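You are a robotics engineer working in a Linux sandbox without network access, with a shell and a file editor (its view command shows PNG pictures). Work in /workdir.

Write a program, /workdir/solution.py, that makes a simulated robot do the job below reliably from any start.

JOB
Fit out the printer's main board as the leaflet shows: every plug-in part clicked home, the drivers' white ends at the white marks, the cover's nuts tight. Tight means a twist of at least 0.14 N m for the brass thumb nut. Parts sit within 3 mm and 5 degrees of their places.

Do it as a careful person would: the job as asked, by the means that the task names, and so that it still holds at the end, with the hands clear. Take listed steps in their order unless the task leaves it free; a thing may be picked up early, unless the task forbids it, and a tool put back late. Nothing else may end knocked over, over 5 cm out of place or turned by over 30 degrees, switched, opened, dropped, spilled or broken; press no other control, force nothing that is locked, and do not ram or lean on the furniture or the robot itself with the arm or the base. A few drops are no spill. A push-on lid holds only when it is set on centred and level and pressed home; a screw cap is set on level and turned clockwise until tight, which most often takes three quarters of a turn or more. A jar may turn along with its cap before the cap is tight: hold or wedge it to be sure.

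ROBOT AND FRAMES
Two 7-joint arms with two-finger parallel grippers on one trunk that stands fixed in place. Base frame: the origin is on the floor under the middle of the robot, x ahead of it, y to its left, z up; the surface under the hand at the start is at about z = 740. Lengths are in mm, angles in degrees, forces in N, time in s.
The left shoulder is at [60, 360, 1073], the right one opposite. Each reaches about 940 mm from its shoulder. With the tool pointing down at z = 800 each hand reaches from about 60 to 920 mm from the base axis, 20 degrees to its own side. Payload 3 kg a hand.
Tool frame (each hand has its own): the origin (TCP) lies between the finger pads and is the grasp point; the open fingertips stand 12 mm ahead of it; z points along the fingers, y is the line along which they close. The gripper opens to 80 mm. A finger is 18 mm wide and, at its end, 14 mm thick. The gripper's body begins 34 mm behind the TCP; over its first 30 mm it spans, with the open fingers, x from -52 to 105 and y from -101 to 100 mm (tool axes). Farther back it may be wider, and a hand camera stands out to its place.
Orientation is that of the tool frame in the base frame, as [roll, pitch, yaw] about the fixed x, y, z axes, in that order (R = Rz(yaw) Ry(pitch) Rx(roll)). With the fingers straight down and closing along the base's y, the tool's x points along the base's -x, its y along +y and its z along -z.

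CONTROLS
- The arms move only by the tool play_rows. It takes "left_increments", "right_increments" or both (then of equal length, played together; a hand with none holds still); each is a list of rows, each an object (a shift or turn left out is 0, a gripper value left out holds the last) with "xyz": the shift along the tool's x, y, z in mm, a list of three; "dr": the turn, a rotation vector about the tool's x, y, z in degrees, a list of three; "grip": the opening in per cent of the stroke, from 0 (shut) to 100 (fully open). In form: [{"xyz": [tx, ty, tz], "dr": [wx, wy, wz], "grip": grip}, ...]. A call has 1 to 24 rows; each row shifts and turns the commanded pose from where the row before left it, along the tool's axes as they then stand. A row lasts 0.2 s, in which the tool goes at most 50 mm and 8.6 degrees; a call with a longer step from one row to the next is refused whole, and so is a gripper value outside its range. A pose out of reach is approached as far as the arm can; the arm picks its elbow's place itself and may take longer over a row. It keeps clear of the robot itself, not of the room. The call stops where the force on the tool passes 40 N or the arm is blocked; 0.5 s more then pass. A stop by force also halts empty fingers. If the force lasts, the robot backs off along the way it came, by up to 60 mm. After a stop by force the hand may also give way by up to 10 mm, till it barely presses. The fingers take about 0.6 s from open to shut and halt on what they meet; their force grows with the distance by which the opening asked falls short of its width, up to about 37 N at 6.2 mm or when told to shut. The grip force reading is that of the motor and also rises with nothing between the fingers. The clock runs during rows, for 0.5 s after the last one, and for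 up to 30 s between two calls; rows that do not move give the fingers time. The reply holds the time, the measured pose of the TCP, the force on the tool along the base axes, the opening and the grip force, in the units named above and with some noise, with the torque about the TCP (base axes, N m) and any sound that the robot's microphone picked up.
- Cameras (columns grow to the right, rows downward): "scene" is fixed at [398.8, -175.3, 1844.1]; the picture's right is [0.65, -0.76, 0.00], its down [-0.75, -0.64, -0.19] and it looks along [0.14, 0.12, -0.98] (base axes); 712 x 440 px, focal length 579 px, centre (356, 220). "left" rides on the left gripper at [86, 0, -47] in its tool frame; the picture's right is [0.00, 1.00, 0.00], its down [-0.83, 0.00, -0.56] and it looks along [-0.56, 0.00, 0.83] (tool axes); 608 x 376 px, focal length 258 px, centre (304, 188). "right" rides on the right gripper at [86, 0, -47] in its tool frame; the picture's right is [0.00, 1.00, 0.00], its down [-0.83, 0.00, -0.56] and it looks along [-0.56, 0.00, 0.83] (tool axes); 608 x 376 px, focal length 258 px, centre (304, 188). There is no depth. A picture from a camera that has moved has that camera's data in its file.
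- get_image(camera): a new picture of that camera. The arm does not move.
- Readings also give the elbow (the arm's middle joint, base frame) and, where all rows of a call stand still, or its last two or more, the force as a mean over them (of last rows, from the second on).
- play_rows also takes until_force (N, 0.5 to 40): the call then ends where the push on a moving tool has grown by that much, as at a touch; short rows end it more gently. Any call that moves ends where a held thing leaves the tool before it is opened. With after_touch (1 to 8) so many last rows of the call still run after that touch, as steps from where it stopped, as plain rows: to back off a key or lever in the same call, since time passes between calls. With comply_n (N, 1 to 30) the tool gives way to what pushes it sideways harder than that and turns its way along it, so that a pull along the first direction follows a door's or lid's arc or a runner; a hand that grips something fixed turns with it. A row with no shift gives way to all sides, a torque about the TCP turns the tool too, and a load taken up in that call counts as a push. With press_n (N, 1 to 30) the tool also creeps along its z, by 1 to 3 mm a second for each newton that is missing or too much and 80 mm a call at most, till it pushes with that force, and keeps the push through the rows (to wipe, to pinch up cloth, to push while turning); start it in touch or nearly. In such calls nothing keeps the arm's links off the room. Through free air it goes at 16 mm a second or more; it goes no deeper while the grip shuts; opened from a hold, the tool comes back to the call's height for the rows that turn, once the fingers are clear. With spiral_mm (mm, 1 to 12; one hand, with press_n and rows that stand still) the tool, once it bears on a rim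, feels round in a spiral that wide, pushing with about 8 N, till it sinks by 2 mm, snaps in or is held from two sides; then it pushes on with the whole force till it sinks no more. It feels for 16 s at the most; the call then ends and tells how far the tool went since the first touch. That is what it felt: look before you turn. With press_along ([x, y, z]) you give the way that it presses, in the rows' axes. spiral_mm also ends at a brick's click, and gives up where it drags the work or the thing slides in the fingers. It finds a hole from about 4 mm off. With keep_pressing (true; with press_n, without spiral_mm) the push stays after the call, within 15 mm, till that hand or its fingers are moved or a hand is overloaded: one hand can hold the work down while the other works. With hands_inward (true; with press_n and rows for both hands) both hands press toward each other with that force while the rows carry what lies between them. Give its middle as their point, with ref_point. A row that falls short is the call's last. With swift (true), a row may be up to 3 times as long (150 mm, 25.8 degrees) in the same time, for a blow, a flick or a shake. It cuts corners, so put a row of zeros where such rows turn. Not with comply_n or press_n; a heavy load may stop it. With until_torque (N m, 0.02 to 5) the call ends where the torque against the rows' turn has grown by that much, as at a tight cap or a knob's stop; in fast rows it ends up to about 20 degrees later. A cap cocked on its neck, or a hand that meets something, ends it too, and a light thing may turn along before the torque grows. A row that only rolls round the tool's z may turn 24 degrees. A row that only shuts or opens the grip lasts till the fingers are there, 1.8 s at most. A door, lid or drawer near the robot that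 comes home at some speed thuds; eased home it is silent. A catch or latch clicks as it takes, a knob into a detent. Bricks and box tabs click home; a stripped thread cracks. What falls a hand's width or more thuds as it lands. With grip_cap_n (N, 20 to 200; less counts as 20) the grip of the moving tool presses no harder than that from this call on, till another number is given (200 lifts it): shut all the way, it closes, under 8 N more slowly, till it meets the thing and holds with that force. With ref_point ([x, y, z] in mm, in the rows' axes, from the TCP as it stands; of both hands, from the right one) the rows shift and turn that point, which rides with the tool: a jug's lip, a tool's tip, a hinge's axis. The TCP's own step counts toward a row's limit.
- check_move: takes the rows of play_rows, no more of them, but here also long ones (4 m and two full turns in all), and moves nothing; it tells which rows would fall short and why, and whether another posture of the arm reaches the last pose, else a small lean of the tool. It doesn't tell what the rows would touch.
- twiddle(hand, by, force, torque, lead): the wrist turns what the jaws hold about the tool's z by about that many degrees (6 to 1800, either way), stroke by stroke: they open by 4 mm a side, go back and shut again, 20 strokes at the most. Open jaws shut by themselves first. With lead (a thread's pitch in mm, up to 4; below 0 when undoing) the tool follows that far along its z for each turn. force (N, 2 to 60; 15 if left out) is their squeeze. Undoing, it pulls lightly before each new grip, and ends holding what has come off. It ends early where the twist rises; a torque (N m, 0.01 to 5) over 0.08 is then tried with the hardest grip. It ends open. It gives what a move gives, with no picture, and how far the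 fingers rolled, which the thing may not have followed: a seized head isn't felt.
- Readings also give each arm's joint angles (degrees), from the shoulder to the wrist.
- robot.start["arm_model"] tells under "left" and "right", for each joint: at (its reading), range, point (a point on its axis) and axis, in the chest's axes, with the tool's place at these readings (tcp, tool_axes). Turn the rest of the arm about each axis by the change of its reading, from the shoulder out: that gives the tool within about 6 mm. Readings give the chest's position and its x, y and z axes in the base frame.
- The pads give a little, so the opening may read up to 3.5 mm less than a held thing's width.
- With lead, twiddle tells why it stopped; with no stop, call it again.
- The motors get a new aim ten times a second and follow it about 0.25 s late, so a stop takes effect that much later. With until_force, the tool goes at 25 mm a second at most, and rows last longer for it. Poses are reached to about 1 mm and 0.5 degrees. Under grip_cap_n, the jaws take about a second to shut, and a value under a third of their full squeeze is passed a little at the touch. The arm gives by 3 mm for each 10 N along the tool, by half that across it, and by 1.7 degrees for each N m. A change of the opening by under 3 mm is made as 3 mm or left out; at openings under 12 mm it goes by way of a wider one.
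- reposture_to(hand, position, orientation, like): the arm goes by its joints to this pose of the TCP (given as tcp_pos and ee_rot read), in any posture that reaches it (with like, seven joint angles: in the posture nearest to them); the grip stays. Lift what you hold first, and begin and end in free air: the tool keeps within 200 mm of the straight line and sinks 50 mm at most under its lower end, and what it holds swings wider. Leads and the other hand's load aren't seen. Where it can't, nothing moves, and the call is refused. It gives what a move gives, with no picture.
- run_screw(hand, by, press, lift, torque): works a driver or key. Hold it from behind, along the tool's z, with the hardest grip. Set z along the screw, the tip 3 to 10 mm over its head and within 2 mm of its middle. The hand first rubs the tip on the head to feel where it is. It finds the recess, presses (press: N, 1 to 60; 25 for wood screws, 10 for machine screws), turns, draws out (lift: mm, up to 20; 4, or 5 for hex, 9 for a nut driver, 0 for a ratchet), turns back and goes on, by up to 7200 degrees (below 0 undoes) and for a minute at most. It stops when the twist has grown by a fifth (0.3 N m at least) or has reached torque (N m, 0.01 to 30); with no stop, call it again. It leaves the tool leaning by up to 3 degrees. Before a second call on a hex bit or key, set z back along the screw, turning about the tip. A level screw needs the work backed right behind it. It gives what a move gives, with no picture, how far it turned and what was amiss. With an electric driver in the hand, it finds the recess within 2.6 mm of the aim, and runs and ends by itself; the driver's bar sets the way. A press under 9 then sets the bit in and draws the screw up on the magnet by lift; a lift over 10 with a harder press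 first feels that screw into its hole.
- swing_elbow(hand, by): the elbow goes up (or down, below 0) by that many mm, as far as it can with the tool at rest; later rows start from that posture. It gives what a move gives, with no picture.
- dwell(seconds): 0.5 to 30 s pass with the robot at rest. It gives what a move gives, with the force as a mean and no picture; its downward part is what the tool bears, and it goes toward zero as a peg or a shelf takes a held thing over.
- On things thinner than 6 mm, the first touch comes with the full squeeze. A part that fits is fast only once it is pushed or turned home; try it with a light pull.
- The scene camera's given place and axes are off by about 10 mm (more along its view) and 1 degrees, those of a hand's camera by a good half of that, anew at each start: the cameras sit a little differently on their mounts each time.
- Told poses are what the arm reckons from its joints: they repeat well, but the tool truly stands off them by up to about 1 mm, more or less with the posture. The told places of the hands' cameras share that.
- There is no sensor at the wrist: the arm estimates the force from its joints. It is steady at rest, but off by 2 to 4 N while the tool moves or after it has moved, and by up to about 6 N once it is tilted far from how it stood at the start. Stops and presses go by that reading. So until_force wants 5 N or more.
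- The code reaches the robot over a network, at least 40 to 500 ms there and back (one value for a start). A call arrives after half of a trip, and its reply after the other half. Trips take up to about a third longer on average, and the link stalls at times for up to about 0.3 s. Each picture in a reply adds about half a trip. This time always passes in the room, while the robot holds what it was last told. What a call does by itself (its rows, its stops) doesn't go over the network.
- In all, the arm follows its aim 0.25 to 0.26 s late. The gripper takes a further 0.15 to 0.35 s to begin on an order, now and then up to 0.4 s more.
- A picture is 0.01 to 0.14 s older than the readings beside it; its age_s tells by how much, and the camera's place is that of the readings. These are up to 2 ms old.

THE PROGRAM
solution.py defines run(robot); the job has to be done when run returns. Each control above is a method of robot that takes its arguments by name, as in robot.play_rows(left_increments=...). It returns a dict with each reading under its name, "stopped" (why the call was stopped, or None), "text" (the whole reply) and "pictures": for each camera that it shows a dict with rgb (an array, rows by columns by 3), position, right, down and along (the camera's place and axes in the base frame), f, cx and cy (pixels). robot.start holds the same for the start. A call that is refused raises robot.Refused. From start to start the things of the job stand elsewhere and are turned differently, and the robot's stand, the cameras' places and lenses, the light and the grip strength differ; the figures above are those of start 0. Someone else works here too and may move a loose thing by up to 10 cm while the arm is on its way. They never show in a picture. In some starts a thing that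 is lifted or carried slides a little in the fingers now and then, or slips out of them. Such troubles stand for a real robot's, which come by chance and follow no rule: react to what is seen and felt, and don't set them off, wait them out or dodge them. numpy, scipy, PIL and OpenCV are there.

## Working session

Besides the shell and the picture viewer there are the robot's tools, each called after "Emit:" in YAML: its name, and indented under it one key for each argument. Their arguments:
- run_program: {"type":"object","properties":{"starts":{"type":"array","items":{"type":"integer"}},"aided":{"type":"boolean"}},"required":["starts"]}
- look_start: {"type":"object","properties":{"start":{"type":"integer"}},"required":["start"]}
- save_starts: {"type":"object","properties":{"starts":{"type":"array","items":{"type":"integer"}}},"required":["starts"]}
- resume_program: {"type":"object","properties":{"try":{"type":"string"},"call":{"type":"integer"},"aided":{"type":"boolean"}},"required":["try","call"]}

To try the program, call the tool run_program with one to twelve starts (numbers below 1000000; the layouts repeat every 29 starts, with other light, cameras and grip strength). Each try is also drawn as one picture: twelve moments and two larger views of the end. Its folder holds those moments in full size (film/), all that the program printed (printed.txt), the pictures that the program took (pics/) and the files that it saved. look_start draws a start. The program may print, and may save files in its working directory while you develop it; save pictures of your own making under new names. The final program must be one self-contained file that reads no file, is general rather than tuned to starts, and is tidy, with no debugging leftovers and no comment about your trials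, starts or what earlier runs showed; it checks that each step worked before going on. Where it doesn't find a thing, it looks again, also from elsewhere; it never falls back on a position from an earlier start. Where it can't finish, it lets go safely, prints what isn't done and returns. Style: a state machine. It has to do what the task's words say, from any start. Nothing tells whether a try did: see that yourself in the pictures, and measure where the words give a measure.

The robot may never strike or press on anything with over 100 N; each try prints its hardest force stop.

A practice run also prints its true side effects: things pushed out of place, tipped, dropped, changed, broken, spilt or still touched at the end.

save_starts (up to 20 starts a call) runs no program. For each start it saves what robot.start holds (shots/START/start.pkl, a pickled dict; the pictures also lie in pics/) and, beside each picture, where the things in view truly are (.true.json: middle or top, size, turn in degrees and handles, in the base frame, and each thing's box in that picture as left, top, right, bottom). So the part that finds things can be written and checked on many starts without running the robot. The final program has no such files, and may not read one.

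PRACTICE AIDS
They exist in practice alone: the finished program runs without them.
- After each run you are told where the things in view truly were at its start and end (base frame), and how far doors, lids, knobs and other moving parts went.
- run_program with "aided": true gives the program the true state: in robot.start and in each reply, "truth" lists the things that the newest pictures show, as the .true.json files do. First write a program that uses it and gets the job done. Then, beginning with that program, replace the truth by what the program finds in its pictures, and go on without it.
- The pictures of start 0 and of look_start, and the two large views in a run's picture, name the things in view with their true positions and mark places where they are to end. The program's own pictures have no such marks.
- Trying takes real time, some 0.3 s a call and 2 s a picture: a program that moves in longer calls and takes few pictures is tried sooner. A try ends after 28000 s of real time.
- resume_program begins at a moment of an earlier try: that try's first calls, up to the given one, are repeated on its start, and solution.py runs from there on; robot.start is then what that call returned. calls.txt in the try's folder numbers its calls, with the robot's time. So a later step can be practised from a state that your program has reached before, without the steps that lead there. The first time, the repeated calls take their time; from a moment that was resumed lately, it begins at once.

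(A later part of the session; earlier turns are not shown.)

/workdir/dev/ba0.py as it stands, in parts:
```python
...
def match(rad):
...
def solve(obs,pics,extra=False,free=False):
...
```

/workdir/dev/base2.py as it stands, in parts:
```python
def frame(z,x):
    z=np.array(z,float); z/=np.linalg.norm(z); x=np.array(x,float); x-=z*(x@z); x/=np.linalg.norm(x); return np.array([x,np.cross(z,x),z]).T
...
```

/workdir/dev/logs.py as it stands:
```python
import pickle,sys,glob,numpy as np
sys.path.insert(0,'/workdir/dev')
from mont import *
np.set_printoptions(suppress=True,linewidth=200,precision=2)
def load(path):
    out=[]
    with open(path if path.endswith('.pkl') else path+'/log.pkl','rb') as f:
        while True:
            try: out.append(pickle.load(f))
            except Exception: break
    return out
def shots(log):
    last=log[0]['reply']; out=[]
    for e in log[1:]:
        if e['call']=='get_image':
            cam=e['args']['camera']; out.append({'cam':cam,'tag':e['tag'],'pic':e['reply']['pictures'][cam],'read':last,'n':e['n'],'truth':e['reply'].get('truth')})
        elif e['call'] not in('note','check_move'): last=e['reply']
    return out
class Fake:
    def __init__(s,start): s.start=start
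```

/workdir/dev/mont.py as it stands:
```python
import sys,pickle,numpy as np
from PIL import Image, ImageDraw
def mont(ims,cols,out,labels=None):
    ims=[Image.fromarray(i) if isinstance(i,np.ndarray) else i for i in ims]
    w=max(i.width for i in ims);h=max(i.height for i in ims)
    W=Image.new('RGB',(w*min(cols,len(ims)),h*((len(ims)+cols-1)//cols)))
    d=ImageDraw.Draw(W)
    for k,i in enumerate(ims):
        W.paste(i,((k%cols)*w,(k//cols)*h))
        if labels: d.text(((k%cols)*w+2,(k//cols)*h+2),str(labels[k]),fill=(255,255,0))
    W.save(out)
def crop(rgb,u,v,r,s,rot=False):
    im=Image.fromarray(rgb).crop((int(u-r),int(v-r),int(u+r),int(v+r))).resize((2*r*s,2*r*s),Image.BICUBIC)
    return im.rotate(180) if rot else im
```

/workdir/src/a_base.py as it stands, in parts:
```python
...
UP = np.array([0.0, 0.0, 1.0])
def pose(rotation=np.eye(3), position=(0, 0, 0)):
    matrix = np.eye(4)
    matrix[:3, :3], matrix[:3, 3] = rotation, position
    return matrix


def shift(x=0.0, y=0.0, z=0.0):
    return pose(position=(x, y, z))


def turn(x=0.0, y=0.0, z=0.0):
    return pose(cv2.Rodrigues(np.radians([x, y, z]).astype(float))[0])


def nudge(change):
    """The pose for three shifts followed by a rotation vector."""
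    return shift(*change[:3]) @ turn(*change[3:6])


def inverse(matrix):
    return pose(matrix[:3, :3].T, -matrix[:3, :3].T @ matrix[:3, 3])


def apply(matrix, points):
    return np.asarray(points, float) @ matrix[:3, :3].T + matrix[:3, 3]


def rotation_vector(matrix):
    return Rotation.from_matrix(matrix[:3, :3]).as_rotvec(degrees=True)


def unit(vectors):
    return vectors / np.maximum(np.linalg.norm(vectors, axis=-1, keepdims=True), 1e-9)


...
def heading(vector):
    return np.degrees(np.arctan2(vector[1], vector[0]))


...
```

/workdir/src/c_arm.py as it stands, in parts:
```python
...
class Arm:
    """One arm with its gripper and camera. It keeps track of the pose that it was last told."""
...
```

View /workdir/tmp/m.png

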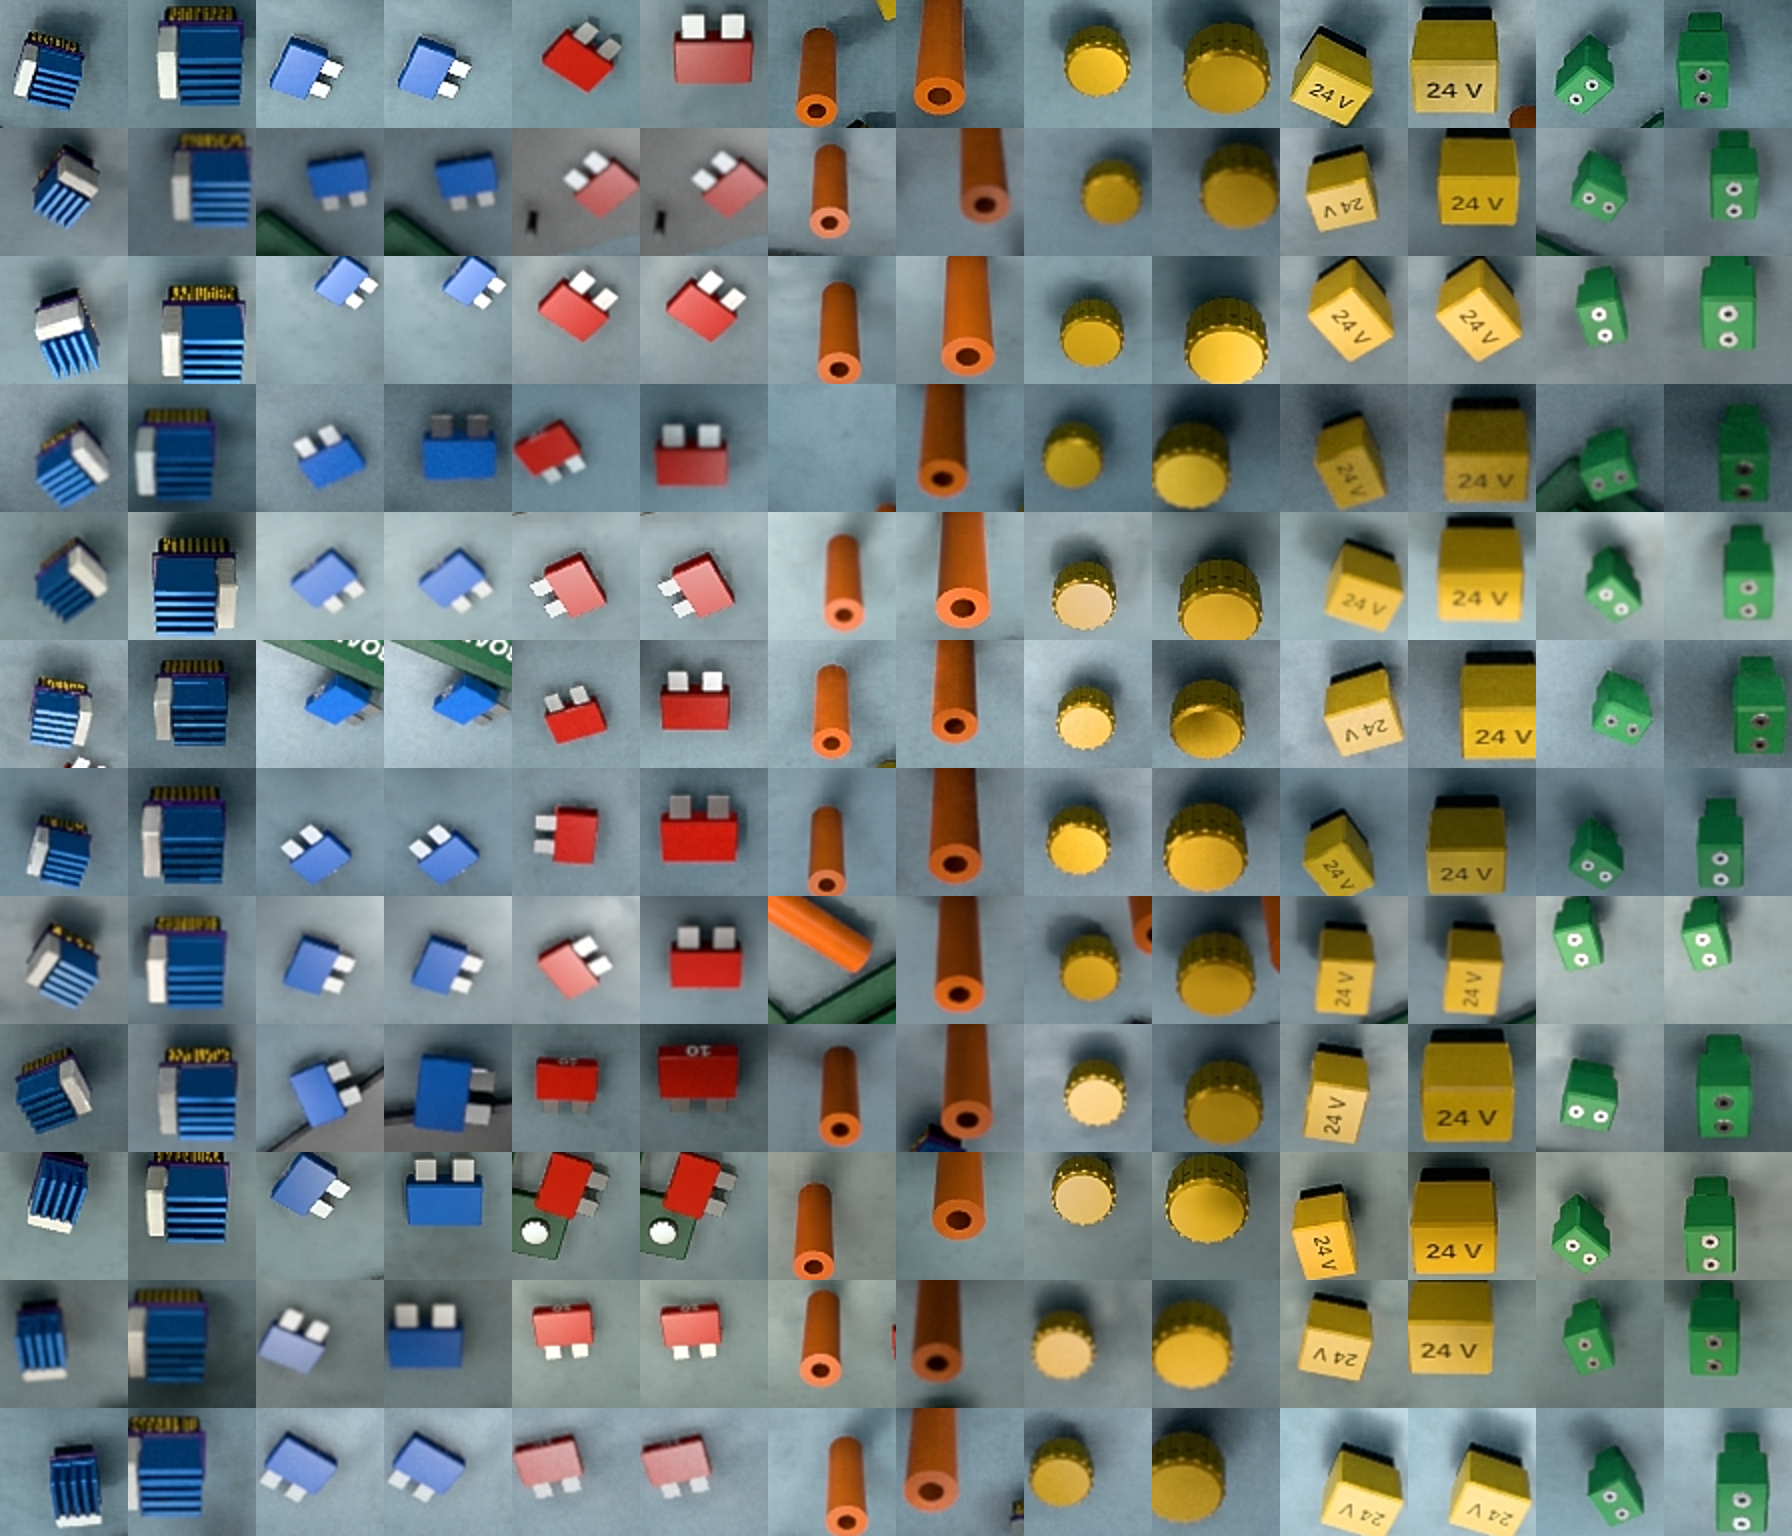

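```bash
cd /workdir; cat > src/b1_vision.py <<'EOF'


# ---------------------------------------------------------------------------------------------
# Shapes: things made of upright prisms, sampled on their faces and along their edges
# ---------------------------------------------------------------------------------------------

RED, ORANGE, YELLOW, GREEN, BLUE, PALE, DARK, ANY = range(8)
Prism = namedtuple("Prism", "outline low high colour")


def box(x, y, z, colour):
    """A box from three ranges; a single number stands for a range of that size about zero."""
    x, y, z = (span if np.ndim(span) else (-span / 2, span / 2) for span in (x, y, z))
    return Prism(np.array([(x[0], y[0]), (x[1], y[0]), (x[1], y[1]), (x[0], y[1])], float), *z, colour)


def cylinder(diameter, z, colour, sides=20):
    angles = np.linspace(0, 2 * np.pi, sides, endpoint=False)
    return Prism(diameter / 2 * np.c_[np.cos(angles), np.sin(angles)], *z, colour)


def moved(prisms, x, y):
    return [prism._replace(outline=prism.outline + (x, y)) for prism in prisms]


def spread(start, end, pitch):
    """Points in the middles of equal pieces of a line."""
    count = max(1, int(round(np.linalg.norm(np.subtract(end, start)) / pitch)))
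    return np.linspace(start, end, 2 * count + 1)[1::2]


class Shape:
    def __init__(self, prisms, pitch=2.0):
        self.prisms = prisms
        planes, faces, edges, corners = [], [], [], []
        for prism in prisms:
            low, high = (np.c_[prism.outline, np.full(len(prism.outline), z)] for z in (prism.low, prism.high))
            sides = unit(np.cross(np.roll(low, -1, 0) - low, UP))
            planes.append(np.r_[np.c_[sides, -np.sum(sides * low, 1)], [(0, 0, 1, -prism.high), (0, 0, -1, prism.low)]])
            corners += [low, high]
            reach = prism.outline.min(0), prism.outline.max(0)
            grid = np.array([(x, y, 0) for x in spread(reach[0][0], reach[1][0], pitch)
                             for y in spread(reach[0][1], reach[1][1], pitch)])
            cell = np.prod(reach[1] - reach[0]) / len(grid)
            grid = grid[(grid @ sides.T < np.sum(sides * low, 1)).all(1)]
            faces += [(grid + UP * prism.high, UP, cell, prism.colour), (grid + UP * prism.low, -UP, cell, prism.colour)]
            for k, side in enumerate(sides):
                way = low[(k + 1) % len(low)] - low[k]
                along, upright = spread(0 * way, way, pitch), spread(low[k], high[k], pitch)
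                wall = (along[:, None] + upright).reshape(-1, 3)
                faces.append((wall, side, np.linalg.norm(way) * (prism.high - prism.low) / len(wall), prism.colour))
                edges += [(high[k] + along, unit(way), side, UP), (upright, UP, side, sides[k - 1])]
                if prism.high - prism.low > 1.0:
                    edges.append((low[k] + along, unit(way), side, -UP))
        self.planes = np.concatenate(planes)
        self.first_planes = np.cumsum([0] + [len(group) for group in planes[:-1]])
        self.corners = np.concatenate(corners)
        self.faces, self.edges = self.table(faces), self.table(edges)

    @staticmethod
    def table(groups):
        counts = [len(group[0]) for group in groups]
        columns = list(zip(*groups))
        return [np.concatenate(columns[0])] + [np.repeat(np.array(column), counts, 0) for column in columns[1:]]

    def open_to(self, points, eye):
        """Tells for points of the shape whether none of its prisms lies between them and an eye."""
        start = points @ self.planes[:, :3].T + self.planes[:, 3] + 0.05
        slope = self.planes[:, :3] @ eye + self.planes[:, 3] - start + 1e-9
        crossing = -start / slope
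        enter = np.maximum.reduceat(np.where(slope < 0, crossing, 0), self.first_planes, 1)
        leave = np.minimum.reduceat(np.where(slope > 0, crossing, 1), self.first_planes, 1)
        return ~(np.maximum(enter, 0) < leave).any(1)

    def faces_from(self, eye):
        """The face points that an eye sees, with the solid angle and the colour of each."""
        points, normals, areas, colours = self.faces
        sight = eye - points
        angles = areas * np.sum(normals * sight, 1) / np.linalg.norm(sight, axis=1) ** 3
        seen = np.flatnonzero((angles > 0) & (colours != ANY))
        seen = seen[self.open_to(points[seen] + 0.1 * normals[seen], eye)]
        return points[seen], angles[seen], colours[seen]

    def edges_from(self, eye):
        """The points and directions of the outlines and creases that an eye sees."""
        points, directions, one, other = self.edges
        front = [np.sum(normals * (eye - points), 1) > 0 for normals in (one, other)]
        crease = np.sum(one * other, 1) < 0.5
        seen = np.flatnonzero((front[0] != front[1]) | (front[0] & crease))
        seen = seen[self.open_to(points[seen], eye)]
        return points[seen], directions[seen]


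# ---------------------------------------------------------------------------------------------
# Pictures
# ---------------------------------------------------------------------------------------------

TABLE_TINT = np.array([0.80, 0.955, 1.0], np.float32)
# Corners of a finger's end and of its slanted root: x, y beyond the pad, z in the tool frame.
FINGER_END = list(itertools.product((-9.5, 9.5), (0.0, 14.5), (-9.5, 11.0)))
FINGER_ROOT = (list(itertools.product((-10.0, 10.0), (8.0, 18.0), (-9.0,)))
               + list(itertools.product((-11.0, 11.0), (14.0, 27.0), (-24.0, -34.0))))


def ramp(values, start, end):
    return np.clip((values - start) / (end - start), 0, 1)


class View:
    """A picture of a hand's camera, with the pose and opening that the hand had."""

    def __init__(self, arm, picture):
        self.arm, self.tool, self.gap = arm, arm.tool, arm.gap
        self.rgb = np.asarray(picture["rgb"], np.float32)
        self.size = np.array(self.rgb.shape[1::-1])
        self.focal, self.centre = picture["f"], np.array([picture["cx"], picture["cy"]]) - 0.5
        self.clear = self.without_fingers()
        self.colours = self.colour_shares()

    @property
    def camera(self):
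        return self.tool @ self.arm.mount

    def pixels(self, points, to_camera=None):
        points = apply(inverse(self.camera) if to_camera is None else to_camera, points)
        return self.focal * points[..., :2] / np.maximum(points[..., 2:], 1.0) + self.centre

    def on_level(self, pixels, z):
        """Where the rays through pixels meet a level plane."""
        flat = (np.asarray(pixels, float) - self.centre) / self.focal
        rays = np.concatenate([flat, np.ones_like(flat[..., :1])], -1) @ self.camera[:3, :3].T
        return self.camera[:3, 3] + rays * (z - self.camera[2, 3]) / np.minimum(rays[..., 2:], -1e-3)

    @staticmethod
    def sample(image, pixels):
        """The image's values at pixel places, zero outside of it."""
        places = np.clip(pixels, -9, 9999).astype(np.float32)
        values = cv2.remap(image, places.reshape(len(places), -1, 2), None, cv2.INTER_LINEAR)
        return values.reshape(pixels.shape[:-1] + image.shape[2:])

    def outline(self, mask, points, value):
        hull = cv2.convexHull(np.round(np.clip(self.pixels(points), -3000, 3000)).astype(np.int32))
        cv2.fillConvexPoly(mask, hull, value)

    def without_fingers(self):
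        mask = np.ones(self.rgb.shape[:2], np.float32)
        for sign, corners in itertools.product((-1, 1), (FINGER_END, FINGER_ROOT)):
            self.outline(mask, apply(self.tool, np.add(corners, (0, self.gap / 2, 0)) * (1, sign, 1)), 0)
        return cv2.erode(mask, np.ones((5, 5), np.uint8), borderValue=0)

    def colour_shares(self):
        """How well each pixel fits each colour, after the table's tint has set the white balance."""
        smooth = cv2.GaussianBlur(self.rgb, (0, 0), 0.6)
        some = smooth[::4, ::4].reshape(-1, 3) + 1
        ratios = some[:, :2] / some[:, 2:]
        table = some[(abs(ratios - TABLE_TINT[:2]) < (0.2, 0.12)).all(1) & (ratios[:, 0] < 0.95 * ratios[:, 1])
                     & (some[:, 2] > 50)]
        if len(table) < 0.05 * len(some):
            table = np.median(some[:, 2]) * TABLE_TINT[None]
        tint = np.median(table / table[:, 2:], 0)
        red, green, blue = cv2.split(smooth * (TABLE_TINT / tint / np.percentile(table[:, 2], 65)).astype(np.float32))
        top, low = np.maximum(np.maximum(red, green), blue), np.minimum(green, blue)
        scale = top + 0.1
        warm = ramp((red - low) / scale, 0.14, 0.26) * ramp((red - green) / scale, -0.12, -0.03)
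        hue = (green - blue) / np.maximum(red - low, 0.01)
        past_red, past_orange = ramp(hue, 0.1, 0.22), ramp(hue, 0.48, 0.62)
        grey = ramp((np.maximum(green, blue) - red) / scale, 0.13, 0.06) * (1 - warm) * ramp(top, 0.35, 0.5)
        return cv2.merge([warm * (1 - past_red) * ramp(hue, -0.6, -0.3), warm * past_red * (1 - past_orange),
                          warm * past_orange, ramp((green - np.maximum(red, blue)) / scale, 0.03, 0.13),
                          ramp((blue - np.maximum(1.05 * green, red)) / scale, 0.06, 0.15), grey,
                          ramp(top, 0.45, 0.28)])


# ---------------------------------------------------------------------------------------------
# Fitting shapes to pictures
# ---------------------------------------------------------------------------------------------

# What a matching pixel of each colour counts, and what it costs to claim any pixel.
GAIN = np.array([2.0, 2.0, 2.0, 2.0, 2.0, 1.3, 1.0])
CLAIM = np.array([1.0, 1.0, 1.0, 1.0, 1.0, 0.5, 0.4])


def agreement(shape, place, views, offsets):
    """For shifted places of a shape: how many pixels speak for it, and how many could."""
    score, most = np.zeros(len(offsets)), np.full(len(offsets), 1e-6)
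    for view in views:
        points, angles, colours = shape.faces_from(apply(inverse(place), view.camera[:3, 3]))
        pixels = view.pixels(apply(place, points) + offsets[:, None])
        columns, rows = np.moveaxis(np.clip(pixels + 0.5, 0, view.size - 1).astype(int), -1, 0)
        weights = view.clear[rows, columns] * angles * view.focal ** 2
        score += np.sum(weights * (GAIN[colours] * view.colours[rows, columns, colours] - CLAIM[colours]), 1)
        most += weights @ (GAIN - CLAIM)[colours]
    return score, most


def level_offsets(reach, step):
    steps = np.arange(-reach, reach + step / 2, step)
    return np.array([(x, y, 0.0) for x in steps for y in steps])


def best_place(shape, places, views, offsets):
    """The best of some places, each tried with all offsets: its score, its share and itself."""
    results = []
    for place in places:
        score, most = agreement(shape, place, views, offsets)
        best = score.argmax()
        results.append((score[best], score[best] / most[best], shift(*offsets[best]) @ place))
    return max(results, key=lambda result: result[0])


def turned(place, angle):
    """A place turned about the upright through its origin."""
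    return pose(turn(z=angle)[:3, :3] @ place[:3, :3], place[:3, 3])


def find_edges(view, shape, to_camera, reach, clear):
    """Matches a shape's edges to the picture: points, normals, the lines found and their weights."""
    points, directions = shape.edges_from(inverse(to_camera)[:3, 3])
    pixels = view.pixels(points, to_camera)
    along = unit(view.pixels(points + 0.1 * directions, to_camera) - pixels)
    normals = along[:, ::-1] * (1, -1)
    steps = np.arange(-reach - 1.0, reach + 1.1, 0.5)
    probes = pixels[:, None] + normals[:, None] * steps[:, None]
    usable = (view.sample(clear, probes) > 0.99).all(1) if len(points) else np.zeros(0, bool)
    points, pixels, along, normals, probes = (item[usable] for item in (points, pixels, along, normals, probes))
    if not len(points):
        return points, normals, np.zeros(0), np.zeros(0)
    profiles = sum(view.sample(view.rgb, probes + side * along[:, None]) for side in (-1, 0, 1)) / 3
    slopes = np.linalg.norm(profiles[:, 2:] - profiles[:, :-2], axis=2)
    slopes = (slopes[:, :-2] + 2 * slopes[:, 1:-1] + slopes[:, 2:]) / 4
    steps = steps[2:-2]
    peaks = (slopes[:, 1:-1] >= slopes[:, :-2]) & (slopes[:, 1:-1] > slopes[:, 2:])
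    merit = peaks * np.sqrt(slopes[:, 1:-1]) * np.exp(-0.5 * (steps[1:-1] / (0.6 * reach)) ** 2)
    index, best = np.arange(len(points)), merit.argmax(1) + 1
    before, peak, after = (slopes[index, best + k] for k in (-1, 0, 1))
    found = steps[best] + np.clip(0.25 * (before - after) / np.minimum(before - 2 * peak + after, -1e-6), -0.5, 0.5)
    return points, normals, np.sum(pixels * normals, 1) + found, ramp(peak, 5.0, 25.0) * (merit.max(1) > 0)


def fit_edges(sightings, spreads, reaches=(4.0, 3.0, 2.0, 2.0), start=None):
    """Finds the values that lay shapes' edges on those of pictures.

    A sighting is a view, a shape, a function from the values to the shape's pose before the camera,
    and the mask of usable pixels. The spreads tell how far from zero each value may be expected.
    Returns the values and the share of the edges that were met.
    """
    spreads = np.asarray(spreads, float)
    values = np.zeros(len(spreads)) if start is None else np.array(start, float)
    for reach in reaches:
        matches = [find_edges(view, shape, where(values), reach, clear) for view, shape, where, clear in sightings]
        strength = np.concatenate([match[3] for match in matches])

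        def misses(trial):
            return np.concatenate([np.sum(view.pixels(points, where(trial)) * normals, 1) - lines
                                   for (view, _, where, _), (points, normals, lines, _) in zip(sightings, matches)])

        miss = misses(values)
        slopes = np.stack([(misses(values + step) - miss) / 0.01 for step in 0.01 * np.eye(len(values))], 1)
        change = np.zeros(len(values))
        for width in (reach, 0.5 * reach, 0.25 * reach, 0.25 * reach):
            weighted = slopes.T * strength / (1 + ((miss + slopes @ change) / width) ** 2) ** 2
            change = -np.linalg.solve(weighted @ slopes + np.diag(spreads ** -2), weighted @ miss + values / spreads ** 2)
        values = values + change
        miss = miss + slopes @ change
    return values, float(np.sum(strength * (abs(miss) < 0.8)) / max(len(miss), 1))
EOF
cat > src/b2_models.py <<'EOF'


# ---------------------------------------------------------------------------------------------
# The board and the parts
# ---------------------------------------------------------------------------------------------

BOARD_HEIGHT = 16.3
DRIVER_SOCKETS = [(20.0, y) for y in (56.0, 28.0, 0.0, -28.0, -56.0)]
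TERMINAL_SOCKETS = [(-28.0, 52.0), (-28.0, 24.0)]
RED_SOCKET, BLUE_SOCKET, RELAY_SOCKET = (-28.0, -3.0), (-28.0, -22.0), (-28.0, -50.0)
POSTS = [(50.0, 75.0), (50.0, -75.0), (-50.0, 75.0), (-50.0, -75.0)]


def socket(place, x, y, wall, height, colour):
    return moved([box(x, y, (0, height), colour), box(x - 2 * wall, y - 2 * wall, (height, height + 0.1), ANY)], *place)


def board_shape():
    prisms = [box(136, 184, (-BOARD_HEIGHT, -8.3), GREEN), box(120, 170, (-1.6, 0), GREEN),
              box(24, 232, (-BOARD_HEIGHT, -12.3), GREEN)]
    for place in DRIVER_SOCKETS:
        prisms += socket(place, 22.8, 17.6, 2.0, 7.0, DARK) + moved([box((1, 6), 16, (0, 0.1), PALE)], 0, place[1])
    for place in TERMINAL_SOCKETS:
        prisms += socket(place, 14, 19, 2.0, 9.0, GREEN)
    for place, colour in ((RED_SOCKET, RED), (BLUE_SOCKET, BLUE)):
        prisms += socket(place, 24.5, 10.5, 2.0, 9.2, colour) + moved([box(8, 14, (0, 0.1), colour)], -47, place[1])
    prisms += socket(RELAY_SOCKET, 24, 20, 2.0, 7.5, PALE)
    for place in POSTS:
        prisms += moved([cylinder(5, (0, 51), ANY, 8)], *place)
    return Shape(prisms, 3.0)


BOARD = board_shape()
EOF
cat > dev/vis.py <<'EOF'
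import sys,time; sys.path.insert(0,'/workdir/dev')
from logs import *
exec(''.join(open('/workdir/src/'+f).read() for f in sorted(__import__('os').listdir('/workdir/src')) if f.endswith('.py')))
def views_of(path,want=lambda s:True):
    log=load(path); arms={s:Arm(Fake(log[0]['reply']),s) for s in('left','right')}; out=[]
    for s in shots(log):
        if s['cam']=='scene' or not want(s): continue
        a=arms[s['cam']]; a.reply=s['read']; v=View(a,s['pic']); v.tag=s['tag']; v.truth=s['truth']; v.n=s['n']; out.append(v)
    return arms,out,log
PAL=np.array([[255,0,0],[255,130,0],[255,255,0],[0,200,0],[0,60,255],[255,255,255],[90,0,90]],float)
def classes(v):
    c=v.colours; im=np.clip(c@PAL+(1-c.sum(-1,keepdims=True).clip(0,1))*60,0,255)*(0.4+.6*v.clear[...,None]); return im.astype('uint8')
def overlay(v,items,s=3,box=None,gamma=.8):
    """items: (shape, place)"""
    if box is None:
        px=np.concatenate([v.pixels(apply(p,sh.corners)) for sh,p in items]); lo=px.min(0)-8; hi=px.max(0)+8; box=[int(lo[0]),int(lo[1]),int(hi[0]),int(hi[1])]
    im=Image.fromarray((255*(v.rgb/255)**gamma).astype('uint8')).crop(box).resize(((box[2]-box[0])*s,(box[3]-box[1])*s),Image.BICUBIC); d=ImageDraw.Draw(im)
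    for sh,p in items:
        pts,_=sh.edges_from(apply(inverse(p),v.camera[:3,3]))
        for u,w in (v.pixels(apply(p,pts))+.5-box[:2])*s: d.ellipse([u-1,w-1,u+.5,w+.5],fill=(255,0,255))
    return im
EOF
python3 - <<'EOF'
import sys; sys.path.insert(0,'dev')
from vis import *
ims=[]
for st,idx in((2,(2,20)),(25,(2,20)),(7,(18,5)),(23,(3,30))):
    t=time.time(); arms,V,log=views_of(f'runs/014_start{st}'); print(len(V),time.time()-t)
    V=[V[idx[0]]]+[[v for v in V if v.tag=='survey'][5 if st!=2 else 6]]+[[v for v in V if v.tag[:3]=='pre'][1]]
    for v in V: ims.append(classes(v))
mont(ims,3,'tmp/m.png')
EOF
```

```text
54 1.0517115592956543
55 0.6831991672515869
53 0.5282492637634277
54 0.5303182601928711
```

View /workdir/tmp/m.png

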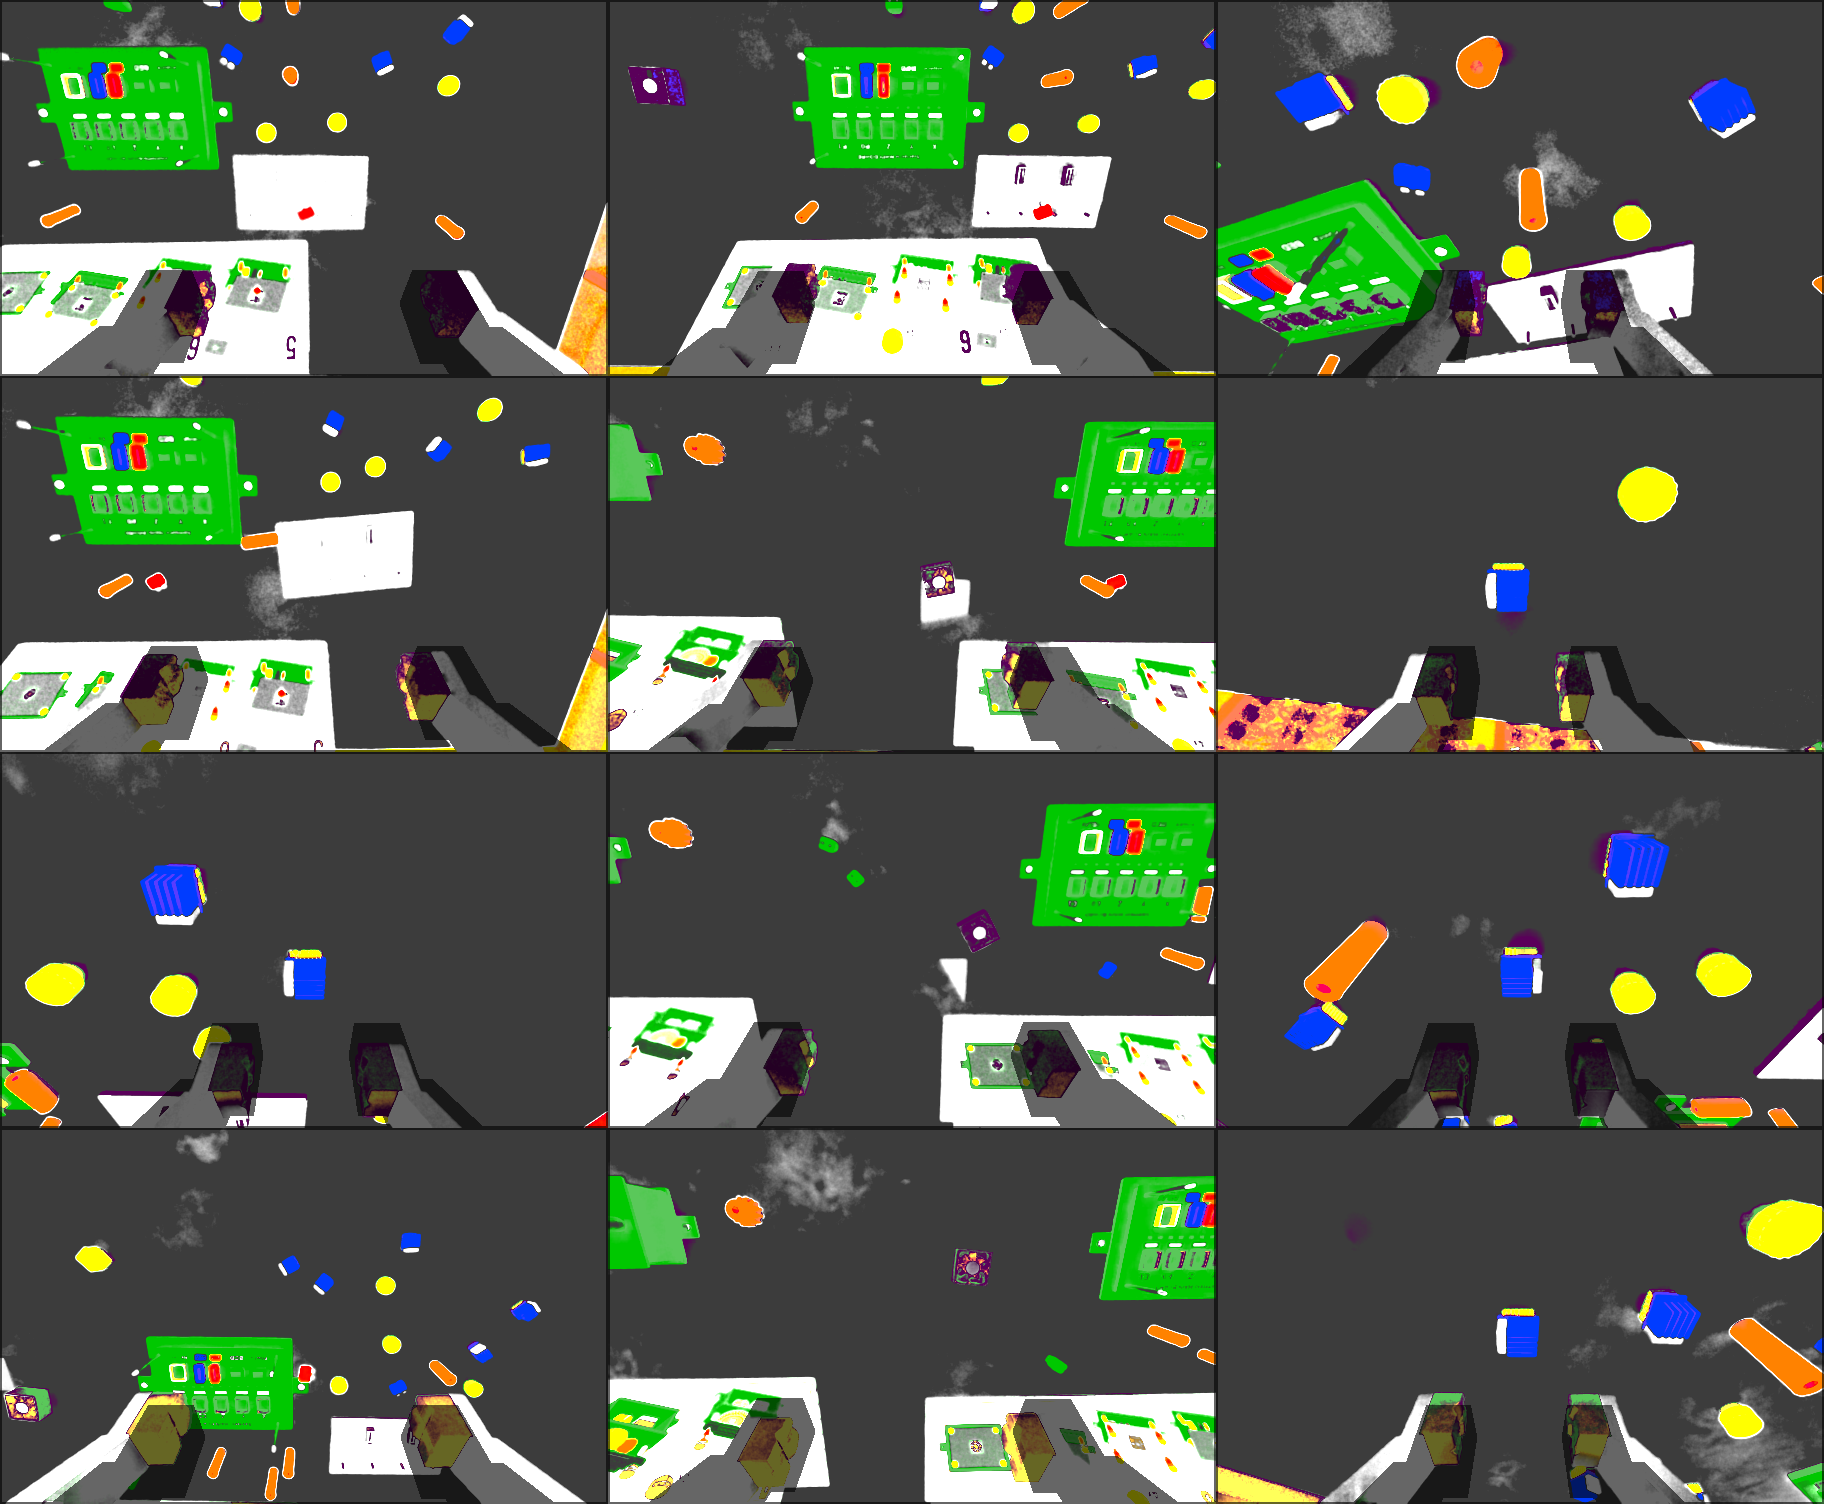

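```bash
cd /workdir; python3 - <<'EOF'
s=open('src/b1_vision.py').read()
s=s.replace("        scale = top + 0.1\n","        scale = np.maximum(top + 0.1, 0.45)\n")
s=s.replace('''def turned(place, angle):''','''def climb(shape, place, views, axes, steps):
    """Shifts a shape along some axes, in ever finer steps, to where it agrees best."""
    pattern = np.array(list(itertools.product((0, -1, 1), repeat=len(axes)))) @ axes
    for step in steps:
        place = best_place(shape, [place], views, step * pattern)[2]
    return place


def turned(place, angle):''')
open('src/b1_vision.py','w').write(s)
EOF
cat > src/b3_scene.py <<'EOF'


# ---------------------------------------------------------------------------------------------
# Finding the board, and tuning the cameras on it
# ---------------------------------------------------------------------------------------------

TABLE_ABOUT = 740.0


def from_above(views, colour, corner, size, z, cell):
    """A map of one colour on a level plane: the mean over the views. Rows run along x, columns along y."""
    x, y = np.meshgrid(*(corner[k] + np.arange(0, size[k], cell) for k in (0, 1)), indexing="ij")
    points = np.stack([x, y, np.full_like(x, z)], -1)
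    total, seen = 0.0, 1e-3
    for view in views:
        pixels = view.pixels(points)
        total = total + view.sample(view.colours[..., colour] * view.clear, pixels)
        seen = seen + view.sample(view.clear, pixels)
    return total / seen, points


def find_board(views):
    """The rough pose of the board, or None."""
    green, points = from_above(views, GREEN, (300.0, -500.0), (700, 1000), TABLE_ABOUT + 8, 3.0)
    inner, outer = cv2.blur(green, (55, 45)), cv2.blur(green, (75, 65))
    middle = points[np.unravel_index(np.argmax(inner - outer), green.shape)] + UP * (BOARD_HEIGHT - 8)
    places = [shift(*middle) @ turn(z=yaw) for yaw in range(0, 360, 10)]
    _, share, place = best_place(BOARD, places, views, level_offsets(6, 6))
    _, share, place = best_place(BOARD, [turned(place, yaw) for yaw in range(-6, 7, 2)], views, level_offsets(4, 2))
    return place if share > 0.4 else None


def calibrate(arm, views, board):
    """Corrects the place of an arm's camera; returns the board's pose as this arm reckons it, and the fit."""
    rows, offsets = [], []
    for view in views:
        axes = view.camera[:3, :3].T * [[1], [1], [2]]
        offsets.append((climb(BOARD, board, [view], axes, (6, 6, 4, 4, 2, 2, 1, 1, 0.5)) - board)[:3, 3])
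        rows.append(np.c_[-view.camera[:3, :3], np.eye(3)])
    rows, offsets = np.concatenate(rows + [0.1 * np.eye(6)]), np.concatenate(offsets + [np.zeros(6)])
    rough = np.linalg.lstsq(rows, offsets, rcond=None)[0]
    mount, board = arm.mount @ shift(*rough[:3]), shift(*rough[3:]) @ board

    def where(view):
        return lambda values: (inverse(view.tool @ mount @ nudge(values[:6]))
                               @ board @ shift(*values[6:9]) @ turn(z=values[9]))

    values, share = fit_edges([(view, BOARD, where(view), view.clear) for view in views],
                              [5, 5, 5, 1, 1, 1, 5, 5, 5, 2], (5.0, 4.0, 3.0, 2.0, 2.0, 2.0))
    arm.mount = mount @ nudge(values[:6])
    return board @ shift(*values[6:9]) @ turn(z=values[9]), share
EOF
cat > tmp/cal.py <<'EOF'
import sys; sys.path.insert(0,'dev')
from vis import *
res={}
for st in [0,2,4,6,7,13,16,20,22,23,25,27]:
    arms,V,log=views_of(f'runs/014_start{st}',lambda s:s['tag'] in('survey','cal'))
    t=time.time(); B=find_board([v for v in V if v.tag=='survey']); t1=time.time()-t
    for s,a in arms.items():
        m0=a.mount; t=time.time()
        b,share=calibrate(a,[v for v in V if v.tag=='cal' and v.arm is a],B)
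        d=inverse(m0)@a.mount; res[st,s]=(a.mount,b)
        print(st,s[0],B[:3,3].round(),b[:3,3],round(heading(b[:3,0]),2),'share %.2f'%share,d[:3,3],rotation_vector(d),'%.1f %.1f'%(t1,time.time()-t))
    if st==0:
        C=[v for v in V if v.tag=='cal']
        mont([overlay(v,[(BOARD,res[st,v.arm.side][1])],2,(80,0,530,330)) for v in C[0:3]+C[-5:-2]],2,'tmp/m.png')
pickle.dump(res,open('tmp/cal.pkl','wb'))
EOF
python3 tmp/cal.py
```

```text
0 l [ 633. -126.  756.] [ 630.   -119.92  756.51] 0.45 share 0.65 [-2.44  3.37 10.95] [ 0.43 -0.05 -0.26] 11.5 2.6
0 r [ 633. -126.  756.] [ 630.1  -120.03  756.21] -0.21 share 0.65 [ 5.14 -0.31 -1.34] [0.52 0.06 0.11] 11.5 3.4
2 l [ 630. -118.  756.] [ 630.78 -120.17  756.41] -0.17 share 0.48 [-4.53  1.79 -0.52] [-0.12 -0.75  0.27] 9.6 2.9
2 r [ 630. -118.  756.] [ 630.47 -119.85  757.11] -0.54 share 0.55 [  2.17   0.93 -10.7 ] [-0.56 -0.7   0.34] 9.6 3.7
4 l [681.  36. 756.] [680.05  30.48 756.58] -0.06 share 0.64 [-0.75 -2.7   4.37] [ 0.16 -0.34 -0.23] 8.9 2.2
4 r [681.  36. 756.] [679.69  30.46 758.19] 0.37 share 0.54 [0.53 6.97 7.79] [-0.03 -0.4  -0.56] 8.9 2.5
6 l [ 633. -167.  756.] [ 629.76 -169.74  755.75] -0.04 share 0.51 [ 4.7  -2.74 -0.53] [0.01 0.2  0.06] 8.8 2.1
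6 r [ 633. -167.  756.] [ 629.79 -169.79  755.81] -0.24 share 0.46 [-0.98 -4.28 -0.92] [-0.09 -0.54  0.62] 8.8 2.9
7 l [ 633. -114.  756.] [ 630.26 -119.91  756.38] 0.27 share 0.69 [-0.62 -1.11  5.92] [ 0.69  0.47 -0.23] 7.7 2.4
7 r [ 633. -114.  756.] [ 630.13 -119.64  754.92] -0.06 share 0.55 [-2.85 -0.25 -1.65] [ 0.34 -0.35 -0.05] 7.7 3.1
13 l [630. -13. 756.] [630.11 -19.88 756.2 ] 0.45 share 0.68 [  0.1   -2.58 -11.33] [-0.12 -0.06  0.08] 8.7 3.2
13 r [630. -13. 756.] [629.91 -19.92 756.59] -0.25 share 0.62 [-6.13 -0.25  0.47] [ 0.03 -0.24  0.61] 8.7 3.9
16 l [ 686. -177.  756.] [ 680.33 -169.82  757.84] -0.52 share 0.66 [2.86 0.29 4.74] [0.33 0.02 0.53] 8.5 0.9
16 r [ 686. -177.  756.] [ 680.35 -170.03  756.48] -0.04 share 0.56 [  0.62  -5.21 -15.13] [0.15 0.06 0.32] 8.5 2.7
20 l [621. -28. 756.] [630.03 -19.63 756.32] 0.31 share 0.60 [-0.88 -1.3  -0.85] [-0.08  0.36  0.04] 7.7 2.2
20 r [621. -28. 756.] [630.14 -20.85 756.53] 0.11 share 0.57 [ 6.55  9.6  -0.22] [-0.25 -0.17 -0.48] 7.7 2.9
22 l [ 632. -119.  756.] [ 630.42 -119.97  756.48] -0.2 share 0.57 [-0.67 -2.16  0.57] [-0.28 -0.51  0.18] 8.2 2.4
22 r [ 632. -119.  756.] [ 630.64 -120.42  755.99] -0.45 share 0.58 [ 1.81 -1.78  6.21] [-0.34  0.03  0.29] 8.2 2.9
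23 l [626. -15. 756.] [627.1  -19.14 754.2 ] 5.99 share 0.20 [-0.47  8.68 -6.54] [ 0.39  0.17 -0.64] 9.6 2.8
23 r [626. -15. 756.] [627.71 -19.37 759.69] 6.02 share 0.22 [  6.02  -4.45 -14.89] [-0.2   0.37 -0.95] 9.6 3.2
25 l [626. -75. 756.] [630.   -70.18 757.29] -0.23 share 0.47 [4.5  0.64 2.21] [-0.65  1.1   0.15] 8.2 2.4
25 r [626. -75. 756.] [629.54 -70.   755.9 ] 0.09 share 0.52 [ 5.29  2.62 -2.07] [-0.33 -0.4  -0.46] 8.2 3.0
27 l [ 634. -164.  756.] [ 629.82 -169.95  755.37] -0.59 share 0.58 [5.77 1.42 8.49] [-0.1   0.68  0.77] 8.5 2.3
27 r [ 634. -164.  756.] [ 629.89 -169.75  756.64] -0.23 share 0.59 [-2.09 -2.67  2.19] [ 0.06 -0.75 -0.24] 8.5 3.2
```

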